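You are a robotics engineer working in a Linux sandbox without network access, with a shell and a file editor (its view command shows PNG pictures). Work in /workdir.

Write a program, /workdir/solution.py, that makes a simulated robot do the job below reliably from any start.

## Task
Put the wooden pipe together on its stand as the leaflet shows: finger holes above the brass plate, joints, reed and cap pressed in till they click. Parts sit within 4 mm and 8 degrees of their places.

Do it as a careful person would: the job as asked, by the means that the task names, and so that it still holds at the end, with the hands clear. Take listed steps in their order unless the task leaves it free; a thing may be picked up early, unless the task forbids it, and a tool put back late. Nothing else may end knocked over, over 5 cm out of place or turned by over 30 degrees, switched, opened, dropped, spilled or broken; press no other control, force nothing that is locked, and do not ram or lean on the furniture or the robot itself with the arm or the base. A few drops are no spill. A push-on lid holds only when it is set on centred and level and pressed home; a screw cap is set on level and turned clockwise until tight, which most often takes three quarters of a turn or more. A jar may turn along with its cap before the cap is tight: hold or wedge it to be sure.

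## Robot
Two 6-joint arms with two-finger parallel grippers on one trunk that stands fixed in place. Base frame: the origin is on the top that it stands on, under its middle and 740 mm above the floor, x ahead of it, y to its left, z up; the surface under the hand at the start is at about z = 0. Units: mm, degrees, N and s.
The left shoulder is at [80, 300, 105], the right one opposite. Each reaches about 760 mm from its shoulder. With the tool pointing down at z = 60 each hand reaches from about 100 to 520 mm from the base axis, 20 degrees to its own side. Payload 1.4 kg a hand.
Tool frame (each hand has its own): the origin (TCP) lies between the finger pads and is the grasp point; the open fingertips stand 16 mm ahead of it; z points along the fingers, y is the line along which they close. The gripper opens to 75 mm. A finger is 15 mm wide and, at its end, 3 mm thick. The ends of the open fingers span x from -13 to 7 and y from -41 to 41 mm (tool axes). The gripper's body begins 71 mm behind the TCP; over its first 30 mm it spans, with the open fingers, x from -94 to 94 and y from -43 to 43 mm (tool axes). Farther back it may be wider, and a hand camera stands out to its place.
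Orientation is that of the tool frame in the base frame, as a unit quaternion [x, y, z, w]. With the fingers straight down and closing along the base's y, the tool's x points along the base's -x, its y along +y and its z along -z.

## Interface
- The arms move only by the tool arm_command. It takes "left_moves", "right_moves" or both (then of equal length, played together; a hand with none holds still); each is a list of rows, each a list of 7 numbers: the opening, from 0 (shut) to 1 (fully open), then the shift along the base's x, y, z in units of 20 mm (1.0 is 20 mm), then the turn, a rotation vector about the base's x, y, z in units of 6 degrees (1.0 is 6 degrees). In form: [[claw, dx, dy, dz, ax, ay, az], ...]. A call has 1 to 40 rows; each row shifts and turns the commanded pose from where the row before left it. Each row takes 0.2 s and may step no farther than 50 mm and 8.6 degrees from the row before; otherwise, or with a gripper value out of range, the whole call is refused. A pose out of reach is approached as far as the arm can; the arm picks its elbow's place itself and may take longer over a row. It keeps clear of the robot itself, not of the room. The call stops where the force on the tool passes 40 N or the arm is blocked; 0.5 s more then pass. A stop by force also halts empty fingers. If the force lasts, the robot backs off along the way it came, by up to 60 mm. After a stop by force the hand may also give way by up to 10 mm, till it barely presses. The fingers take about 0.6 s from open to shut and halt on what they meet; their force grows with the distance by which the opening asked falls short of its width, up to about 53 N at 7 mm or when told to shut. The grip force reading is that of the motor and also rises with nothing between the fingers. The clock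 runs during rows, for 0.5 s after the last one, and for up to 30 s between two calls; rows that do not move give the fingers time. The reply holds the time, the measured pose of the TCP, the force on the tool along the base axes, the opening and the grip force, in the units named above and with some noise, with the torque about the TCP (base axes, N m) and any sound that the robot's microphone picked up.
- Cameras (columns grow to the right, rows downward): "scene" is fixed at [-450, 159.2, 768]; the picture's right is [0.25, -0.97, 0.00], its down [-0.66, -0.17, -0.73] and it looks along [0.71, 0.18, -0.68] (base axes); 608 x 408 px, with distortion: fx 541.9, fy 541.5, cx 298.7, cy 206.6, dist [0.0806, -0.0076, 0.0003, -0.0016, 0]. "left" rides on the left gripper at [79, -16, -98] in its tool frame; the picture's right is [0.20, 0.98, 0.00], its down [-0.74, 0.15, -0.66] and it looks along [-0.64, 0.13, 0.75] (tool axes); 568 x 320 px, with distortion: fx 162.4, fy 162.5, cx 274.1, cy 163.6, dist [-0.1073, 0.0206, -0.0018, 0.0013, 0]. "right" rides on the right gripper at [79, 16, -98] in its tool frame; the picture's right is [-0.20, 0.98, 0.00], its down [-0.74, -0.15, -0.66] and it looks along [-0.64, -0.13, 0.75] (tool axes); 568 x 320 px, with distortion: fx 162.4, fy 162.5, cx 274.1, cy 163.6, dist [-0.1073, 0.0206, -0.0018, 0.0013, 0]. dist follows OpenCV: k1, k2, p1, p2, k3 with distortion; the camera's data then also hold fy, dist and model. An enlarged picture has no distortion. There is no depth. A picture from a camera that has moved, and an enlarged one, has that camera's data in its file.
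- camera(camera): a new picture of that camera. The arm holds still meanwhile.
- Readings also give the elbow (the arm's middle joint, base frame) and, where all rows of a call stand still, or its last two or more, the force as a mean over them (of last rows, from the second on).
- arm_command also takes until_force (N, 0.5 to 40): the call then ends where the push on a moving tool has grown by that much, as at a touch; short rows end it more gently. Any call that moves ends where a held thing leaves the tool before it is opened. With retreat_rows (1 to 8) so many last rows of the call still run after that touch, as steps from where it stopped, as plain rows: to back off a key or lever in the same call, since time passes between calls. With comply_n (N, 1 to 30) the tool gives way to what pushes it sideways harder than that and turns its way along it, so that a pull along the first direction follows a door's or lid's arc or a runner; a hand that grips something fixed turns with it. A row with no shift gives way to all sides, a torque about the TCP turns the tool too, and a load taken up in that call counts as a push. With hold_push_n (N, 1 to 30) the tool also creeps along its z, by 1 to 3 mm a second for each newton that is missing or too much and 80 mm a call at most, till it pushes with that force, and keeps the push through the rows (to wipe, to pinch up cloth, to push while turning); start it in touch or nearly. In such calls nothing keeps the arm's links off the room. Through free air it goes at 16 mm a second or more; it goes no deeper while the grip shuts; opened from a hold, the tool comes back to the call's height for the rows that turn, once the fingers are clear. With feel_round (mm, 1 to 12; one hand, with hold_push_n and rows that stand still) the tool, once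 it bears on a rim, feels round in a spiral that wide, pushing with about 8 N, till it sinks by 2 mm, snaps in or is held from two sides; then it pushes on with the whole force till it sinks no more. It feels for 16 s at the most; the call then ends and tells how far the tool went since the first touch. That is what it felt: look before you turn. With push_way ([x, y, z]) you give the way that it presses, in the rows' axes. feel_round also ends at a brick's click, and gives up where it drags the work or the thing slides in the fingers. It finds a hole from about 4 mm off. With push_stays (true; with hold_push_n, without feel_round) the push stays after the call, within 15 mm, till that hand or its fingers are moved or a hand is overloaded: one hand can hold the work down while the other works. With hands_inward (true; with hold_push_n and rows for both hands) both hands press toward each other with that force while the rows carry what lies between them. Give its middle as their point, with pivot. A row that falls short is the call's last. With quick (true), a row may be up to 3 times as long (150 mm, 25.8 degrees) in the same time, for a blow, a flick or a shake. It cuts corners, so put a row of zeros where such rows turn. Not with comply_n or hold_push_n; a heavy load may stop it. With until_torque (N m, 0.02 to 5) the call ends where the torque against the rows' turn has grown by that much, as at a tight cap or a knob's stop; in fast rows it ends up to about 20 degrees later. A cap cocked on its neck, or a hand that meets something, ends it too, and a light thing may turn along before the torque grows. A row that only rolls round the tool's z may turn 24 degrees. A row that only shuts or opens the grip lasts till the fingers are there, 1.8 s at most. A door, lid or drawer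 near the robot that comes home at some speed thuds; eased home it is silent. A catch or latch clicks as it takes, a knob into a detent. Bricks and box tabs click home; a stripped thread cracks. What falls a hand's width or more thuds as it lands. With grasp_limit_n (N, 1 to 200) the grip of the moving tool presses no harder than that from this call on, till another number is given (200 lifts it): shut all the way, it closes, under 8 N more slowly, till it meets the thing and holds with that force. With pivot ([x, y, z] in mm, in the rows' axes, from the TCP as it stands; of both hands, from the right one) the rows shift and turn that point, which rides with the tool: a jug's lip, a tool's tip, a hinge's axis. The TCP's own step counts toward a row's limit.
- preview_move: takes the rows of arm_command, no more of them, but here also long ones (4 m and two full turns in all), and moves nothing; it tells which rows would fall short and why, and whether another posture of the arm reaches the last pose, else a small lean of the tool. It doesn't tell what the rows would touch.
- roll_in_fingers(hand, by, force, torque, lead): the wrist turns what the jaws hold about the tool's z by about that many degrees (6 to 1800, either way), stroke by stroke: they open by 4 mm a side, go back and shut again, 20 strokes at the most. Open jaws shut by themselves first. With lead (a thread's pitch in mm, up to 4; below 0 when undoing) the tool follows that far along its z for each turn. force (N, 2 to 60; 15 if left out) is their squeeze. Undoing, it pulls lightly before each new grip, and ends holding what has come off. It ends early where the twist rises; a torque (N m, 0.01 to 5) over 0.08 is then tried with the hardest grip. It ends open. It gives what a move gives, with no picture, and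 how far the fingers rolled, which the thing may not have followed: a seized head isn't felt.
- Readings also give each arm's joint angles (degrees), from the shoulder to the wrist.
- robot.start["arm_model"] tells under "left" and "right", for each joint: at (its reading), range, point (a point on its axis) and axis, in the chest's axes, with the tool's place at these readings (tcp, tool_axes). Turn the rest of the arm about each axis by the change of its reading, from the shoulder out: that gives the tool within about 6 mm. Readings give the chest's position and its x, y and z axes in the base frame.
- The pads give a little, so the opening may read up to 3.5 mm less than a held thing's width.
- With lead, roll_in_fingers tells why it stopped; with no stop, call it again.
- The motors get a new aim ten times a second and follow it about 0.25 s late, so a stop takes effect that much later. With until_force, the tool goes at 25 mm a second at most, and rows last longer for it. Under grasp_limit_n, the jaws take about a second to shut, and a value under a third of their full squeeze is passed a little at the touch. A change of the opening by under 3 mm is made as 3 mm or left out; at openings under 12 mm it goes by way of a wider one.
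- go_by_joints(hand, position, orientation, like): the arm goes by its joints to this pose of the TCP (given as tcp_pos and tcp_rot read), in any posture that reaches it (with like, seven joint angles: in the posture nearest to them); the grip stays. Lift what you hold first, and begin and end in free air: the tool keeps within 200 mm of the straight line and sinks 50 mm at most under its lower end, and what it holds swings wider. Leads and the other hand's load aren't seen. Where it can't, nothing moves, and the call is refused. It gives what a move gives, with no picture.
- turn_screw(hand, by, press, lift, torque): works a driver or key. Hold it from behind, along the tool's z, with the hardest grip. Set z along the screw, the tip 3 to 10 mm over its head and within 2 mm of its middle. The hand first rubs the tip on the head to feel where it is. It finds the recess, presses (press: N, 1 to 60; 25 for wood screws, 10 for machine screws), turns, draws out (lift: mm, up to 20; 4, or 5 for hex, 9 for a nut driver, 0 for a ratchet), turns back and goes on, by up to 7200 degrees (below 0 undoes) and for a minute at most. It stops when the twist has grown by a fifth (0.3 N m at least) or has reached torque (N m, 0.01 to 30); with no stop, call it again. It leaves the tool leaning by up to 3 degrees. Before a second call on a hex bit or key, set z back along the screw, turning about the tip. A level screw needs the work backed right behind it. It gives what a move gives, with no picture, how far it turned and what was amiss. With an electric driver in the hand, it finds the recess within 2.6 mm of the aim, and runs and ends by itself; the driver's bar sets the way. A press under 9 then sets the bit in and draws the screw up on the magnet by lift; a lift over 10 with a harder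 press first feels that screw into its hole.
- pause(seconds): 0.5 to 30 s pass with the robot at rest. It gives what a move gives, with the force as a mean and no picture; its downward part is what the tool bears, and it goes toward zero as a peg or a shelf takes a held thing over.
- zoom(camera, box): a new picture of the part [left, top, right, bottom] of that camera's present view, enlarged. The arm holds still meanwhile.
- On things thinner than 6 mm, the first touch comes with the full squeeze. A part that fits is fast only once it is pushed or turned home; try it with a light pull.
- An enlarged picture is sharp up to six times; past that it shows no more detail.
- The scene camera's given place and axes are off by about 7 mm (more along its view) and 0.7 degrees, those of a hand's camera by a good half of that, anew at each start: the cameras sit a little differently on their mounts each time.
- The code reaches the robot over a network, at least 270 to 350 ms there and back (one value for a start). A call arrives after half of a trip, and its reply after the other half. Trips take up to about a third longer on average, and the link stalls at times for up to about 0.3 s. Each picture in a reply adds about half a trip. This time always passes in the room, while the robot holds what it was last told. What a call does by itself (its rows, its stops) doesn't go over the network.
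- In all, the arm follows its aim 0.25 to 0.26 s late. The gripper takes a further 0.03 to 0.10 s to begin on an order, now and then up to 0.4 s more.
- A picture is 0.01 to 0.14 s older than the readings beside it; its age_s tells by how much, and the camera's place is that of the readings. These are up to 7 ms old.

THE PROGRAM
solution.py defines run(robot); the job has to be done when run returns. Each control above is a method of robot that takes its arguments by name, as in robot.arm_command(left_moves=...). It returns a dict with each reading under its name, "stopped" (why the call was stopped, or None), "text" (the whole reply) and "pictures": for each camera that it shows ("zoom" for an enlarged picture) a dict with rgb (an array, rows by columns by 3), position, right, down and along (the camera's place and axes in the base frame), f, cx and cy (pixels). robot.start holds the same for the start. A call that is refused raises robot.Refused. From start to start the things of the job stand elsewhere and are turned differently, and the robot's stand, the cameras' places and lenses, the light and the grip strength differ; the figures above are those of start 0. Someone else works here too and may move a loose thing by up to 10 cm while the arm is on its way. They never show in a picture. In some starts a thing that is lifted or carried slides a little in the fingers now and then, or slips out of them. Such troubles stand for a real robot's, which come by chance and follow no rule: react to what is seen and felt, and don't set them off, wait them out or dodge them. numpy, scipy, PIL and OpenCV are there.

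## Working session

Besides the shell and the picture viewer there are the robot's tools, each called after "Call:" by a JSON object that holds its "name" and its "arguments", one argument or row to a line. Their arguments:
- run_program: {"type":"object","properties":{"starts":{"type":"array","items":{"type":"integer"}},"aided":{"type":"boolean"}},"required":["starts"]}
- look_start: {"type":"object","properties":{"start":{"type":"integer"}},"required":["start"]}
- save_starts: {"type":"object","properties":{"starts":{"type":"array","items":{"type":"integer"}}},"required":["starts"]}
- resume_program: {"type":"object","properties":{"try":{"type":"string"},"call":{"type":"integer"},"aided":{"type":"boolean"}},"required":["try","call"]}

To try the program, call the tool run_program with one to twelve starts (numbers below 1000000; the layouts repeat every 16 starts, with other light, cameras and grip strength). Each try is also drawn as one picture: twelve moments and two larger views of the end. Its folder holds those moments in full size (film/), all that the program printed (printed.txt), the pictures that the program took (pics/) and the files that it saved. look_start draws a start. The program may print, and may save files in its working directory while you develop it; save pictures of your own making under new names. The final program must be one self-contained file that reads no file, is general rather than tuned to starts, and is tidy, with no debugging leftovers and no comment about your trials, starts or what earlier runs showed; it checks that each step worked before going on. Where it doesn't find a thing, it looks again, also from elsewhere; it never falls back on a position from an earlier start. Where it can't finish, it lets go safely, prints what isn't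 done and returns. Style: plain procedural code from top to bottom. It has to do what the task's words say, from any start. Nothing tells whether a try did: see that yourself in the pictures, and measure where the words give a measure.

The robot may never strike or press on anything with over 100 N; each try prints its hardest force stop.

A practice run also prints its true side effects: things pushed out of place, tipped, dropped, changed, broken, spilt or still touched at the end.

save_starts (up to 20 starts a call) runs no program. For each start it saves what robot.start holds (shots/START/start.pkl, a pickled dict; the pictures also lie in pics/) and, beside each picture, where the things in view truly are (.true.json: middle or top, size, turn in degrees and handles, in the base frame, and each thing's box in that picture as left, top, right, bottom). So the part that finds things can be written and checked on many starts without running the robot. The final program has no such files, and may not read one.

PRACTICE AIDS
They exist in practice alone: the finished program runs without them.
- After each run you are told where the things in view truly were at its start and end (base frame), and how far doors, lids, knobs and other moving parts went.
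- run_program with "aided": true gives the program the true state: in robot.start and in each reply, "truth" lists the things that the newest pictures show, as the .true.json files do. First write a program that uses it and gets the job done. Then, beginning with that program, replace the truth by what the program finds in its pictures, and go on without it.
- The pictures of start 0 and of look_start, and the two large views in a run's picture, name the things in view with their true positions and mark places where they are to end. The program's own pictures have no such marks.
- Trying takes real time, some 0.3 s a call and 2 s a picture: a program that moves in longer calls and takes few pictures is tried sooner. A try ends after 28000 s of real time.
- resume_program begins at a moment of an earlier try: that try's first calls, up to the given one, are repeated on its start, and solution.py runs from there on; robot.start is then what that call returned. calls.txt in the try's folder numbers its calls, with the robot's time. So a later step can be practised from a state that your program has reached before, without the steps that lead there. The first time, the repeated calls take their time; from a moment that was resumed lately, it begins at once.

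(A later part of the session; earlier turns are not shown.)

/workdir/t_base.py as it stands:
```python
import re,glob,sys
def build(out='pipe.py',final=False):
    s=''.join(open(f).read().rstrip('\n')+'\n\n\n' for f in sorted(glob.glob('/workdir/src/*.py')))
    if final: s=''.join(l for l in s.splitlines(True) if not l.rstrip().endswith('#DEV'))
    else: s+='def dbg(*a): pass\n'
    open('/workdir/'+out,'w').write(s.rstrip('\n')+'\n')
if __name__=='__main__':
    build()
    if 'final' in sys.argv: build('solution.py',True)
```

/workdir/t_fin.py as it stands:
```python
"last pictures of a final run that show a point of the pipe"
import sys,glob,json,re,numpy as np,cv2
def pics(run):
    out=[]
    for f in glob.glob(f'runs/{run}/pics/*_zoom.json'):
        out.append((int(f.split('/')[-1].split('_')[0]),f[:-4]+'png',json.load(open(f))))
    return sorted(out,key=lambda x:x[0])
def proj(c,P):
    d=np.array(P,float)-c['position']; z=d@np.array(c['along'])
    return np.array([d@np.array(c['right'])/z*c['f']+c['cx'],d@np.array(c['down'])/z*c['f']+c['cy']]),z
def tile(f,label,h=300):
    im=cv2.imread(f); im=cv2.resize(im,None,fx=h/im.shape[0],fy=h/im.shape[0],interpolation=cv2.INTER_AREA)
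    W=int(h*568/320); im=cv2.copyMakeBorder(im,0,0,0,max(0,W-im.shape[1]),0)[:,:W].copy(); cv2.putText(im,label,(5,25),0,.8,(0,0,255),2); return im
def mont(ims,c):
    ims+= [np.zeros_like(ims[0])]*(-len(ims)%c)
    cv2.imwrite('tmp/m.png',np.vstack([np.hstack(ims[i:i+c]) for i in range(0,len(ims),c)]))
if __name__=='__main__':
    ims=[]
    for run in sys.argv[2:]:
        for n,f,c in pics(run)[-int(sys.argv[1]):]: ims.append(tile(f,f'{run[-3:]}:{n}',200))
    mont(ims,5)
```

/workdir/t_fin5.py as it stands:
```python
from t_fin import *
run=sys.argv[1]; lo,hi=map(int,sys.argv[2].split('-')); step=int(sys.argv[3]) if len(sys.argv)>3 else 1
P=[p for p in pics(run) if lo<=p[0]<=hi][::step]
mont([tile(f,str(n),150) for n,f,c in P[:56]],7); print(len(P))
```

View /workdir/tmp/m1.png

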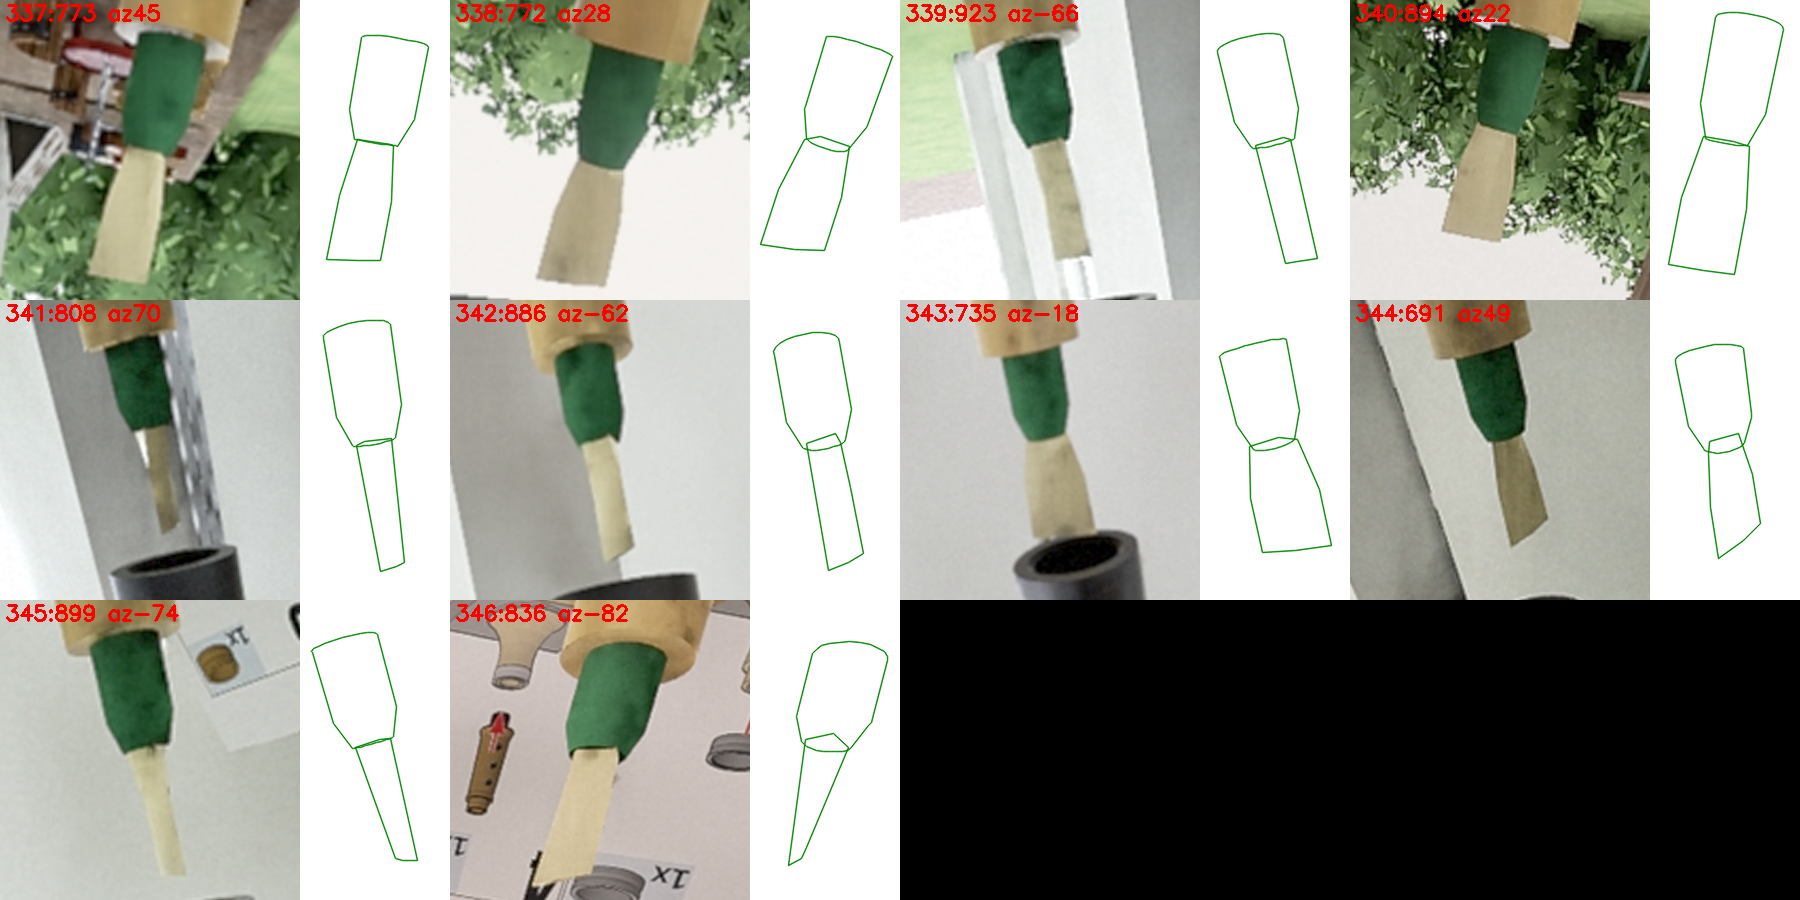

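View /workdir/tmp/m.png

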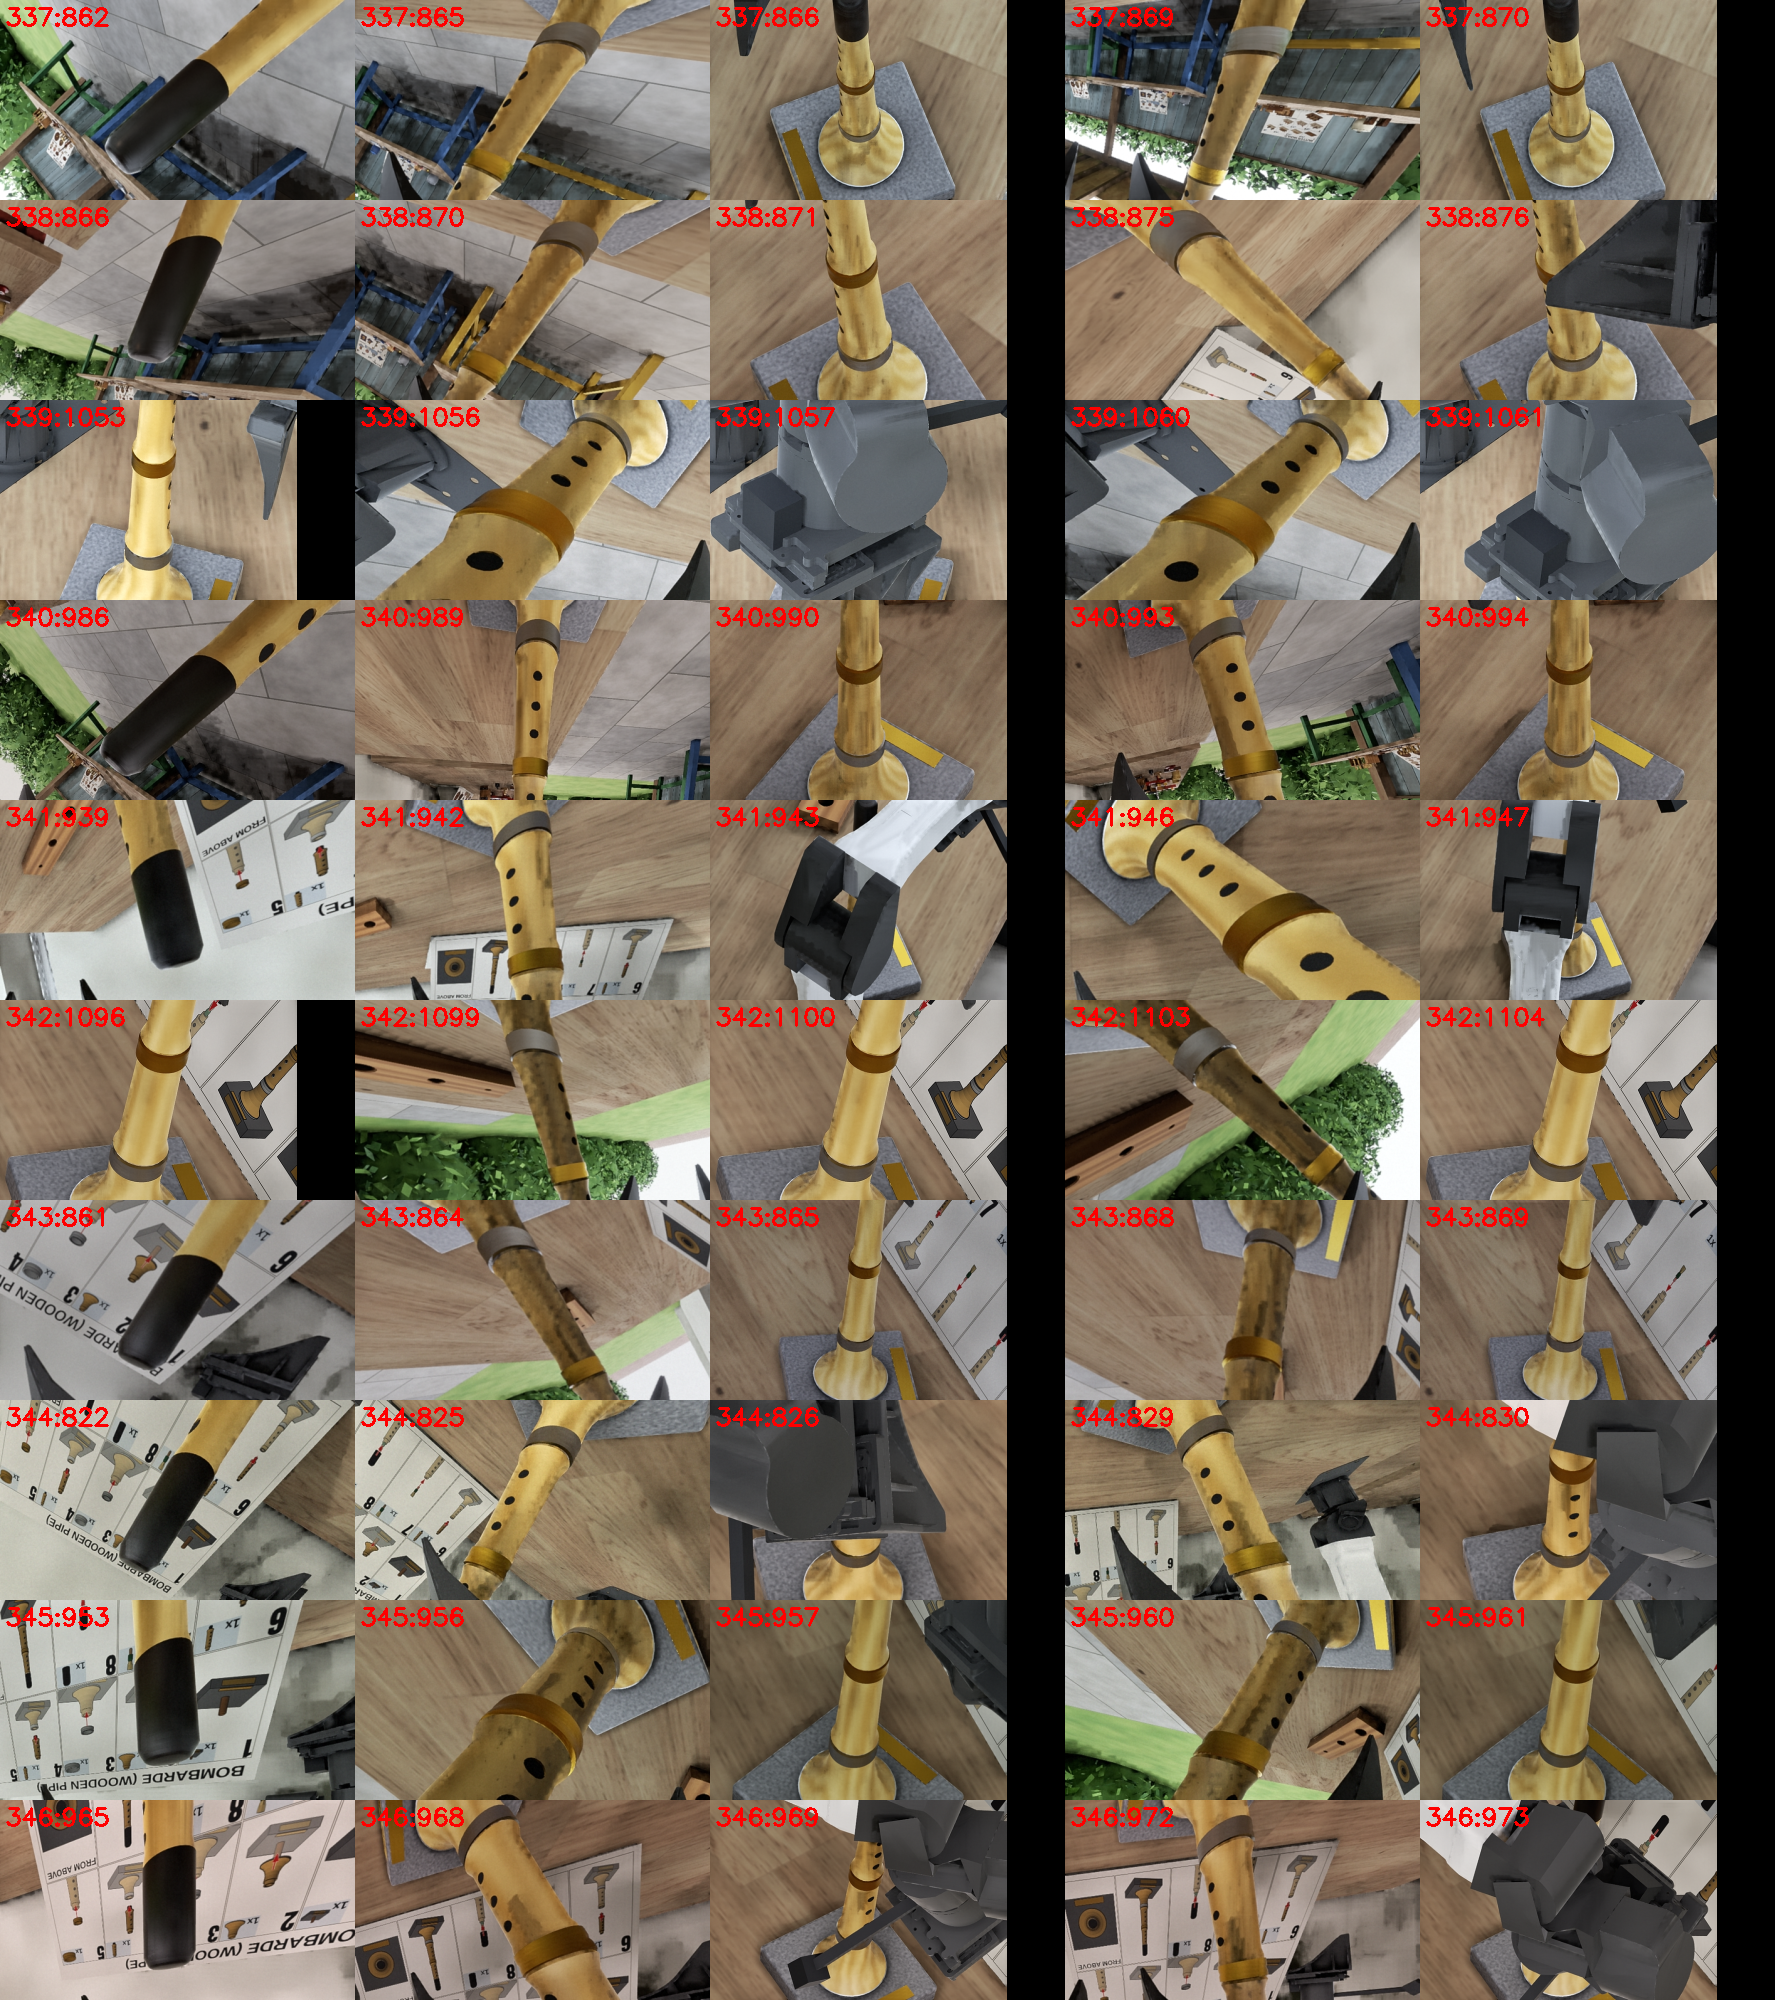

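View /workdir/runs/035_start341/film.png

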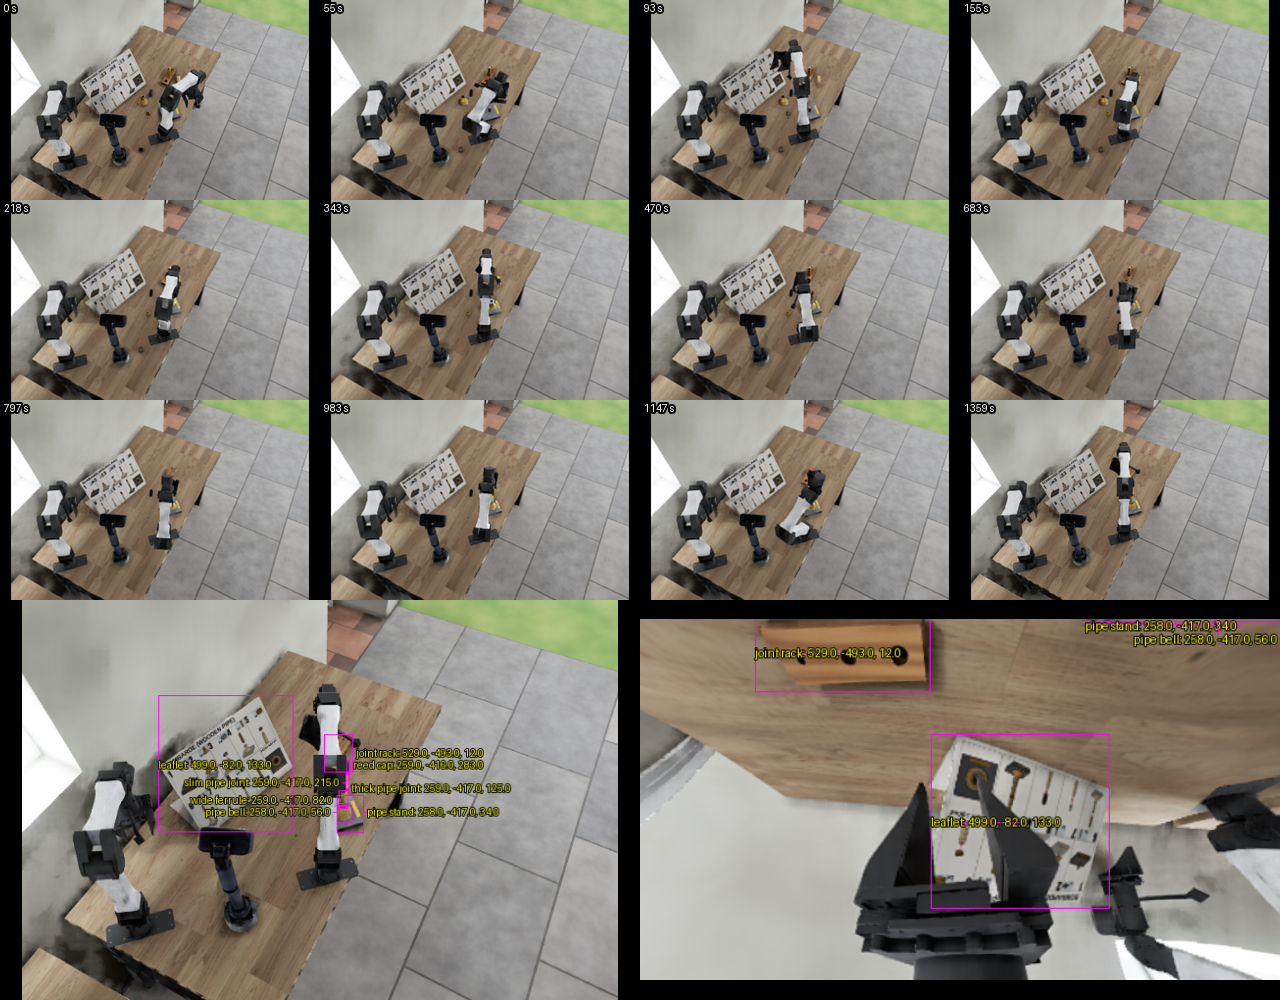

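```bash
cd /workdir && python3 t_fin5.py 035_start346 815-905; grep -nE "open\(|pickle|json|truth|dbg|DEV|imwrite|np\.(load|save)|^import|^from|print\(|^class " solution.py; grep -niE "#.*(start [0-9]|trial|earlier run|batch|debug|todo)" solution.py; python3 t_lint.py; cat runs/035_start3*/printed.txt | sort | uniq -c
```

```text
22
8:from types import SimpleNamespace
10:import cv2
11:import numpy as np
12:from scipy.sparse.csgraph import dijkstra
13:from scipy.spatial import ConvexHull
14:from scipy.spatial.transform import Rotation
1804:        print("The", name, "slipped out of the fingers.")
2183:        print("The work had to stop:", trouble)
2186:    print("Not done: " + ", ".join(undone) + "." if undone else "The pipe is together.")
unused globals {'run'}
unused attr prior
[] 2187 lines False False
      1 The narrow ferrule slipped out of the fingers.
     10 The pipe is together.
```

View /workdir/tmp/m.png

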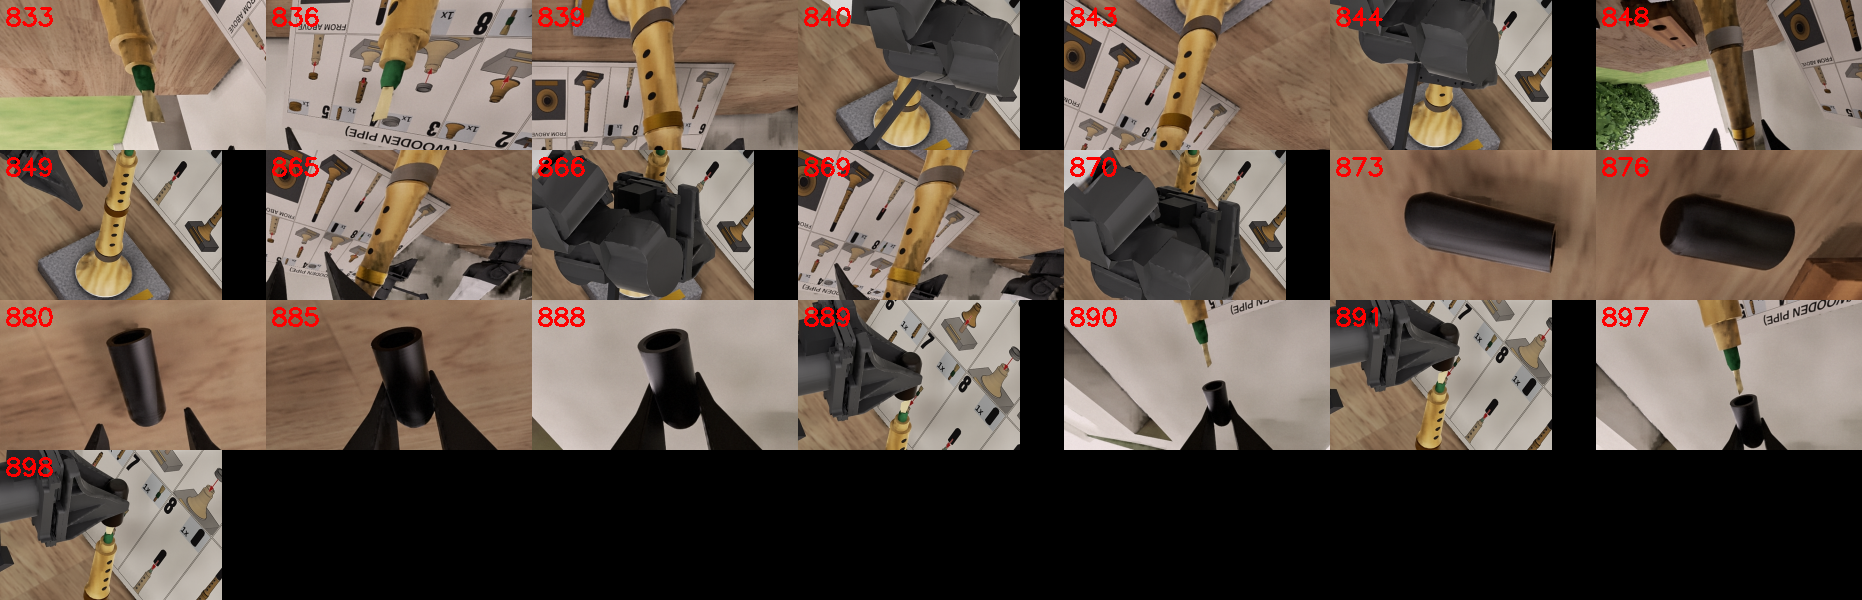

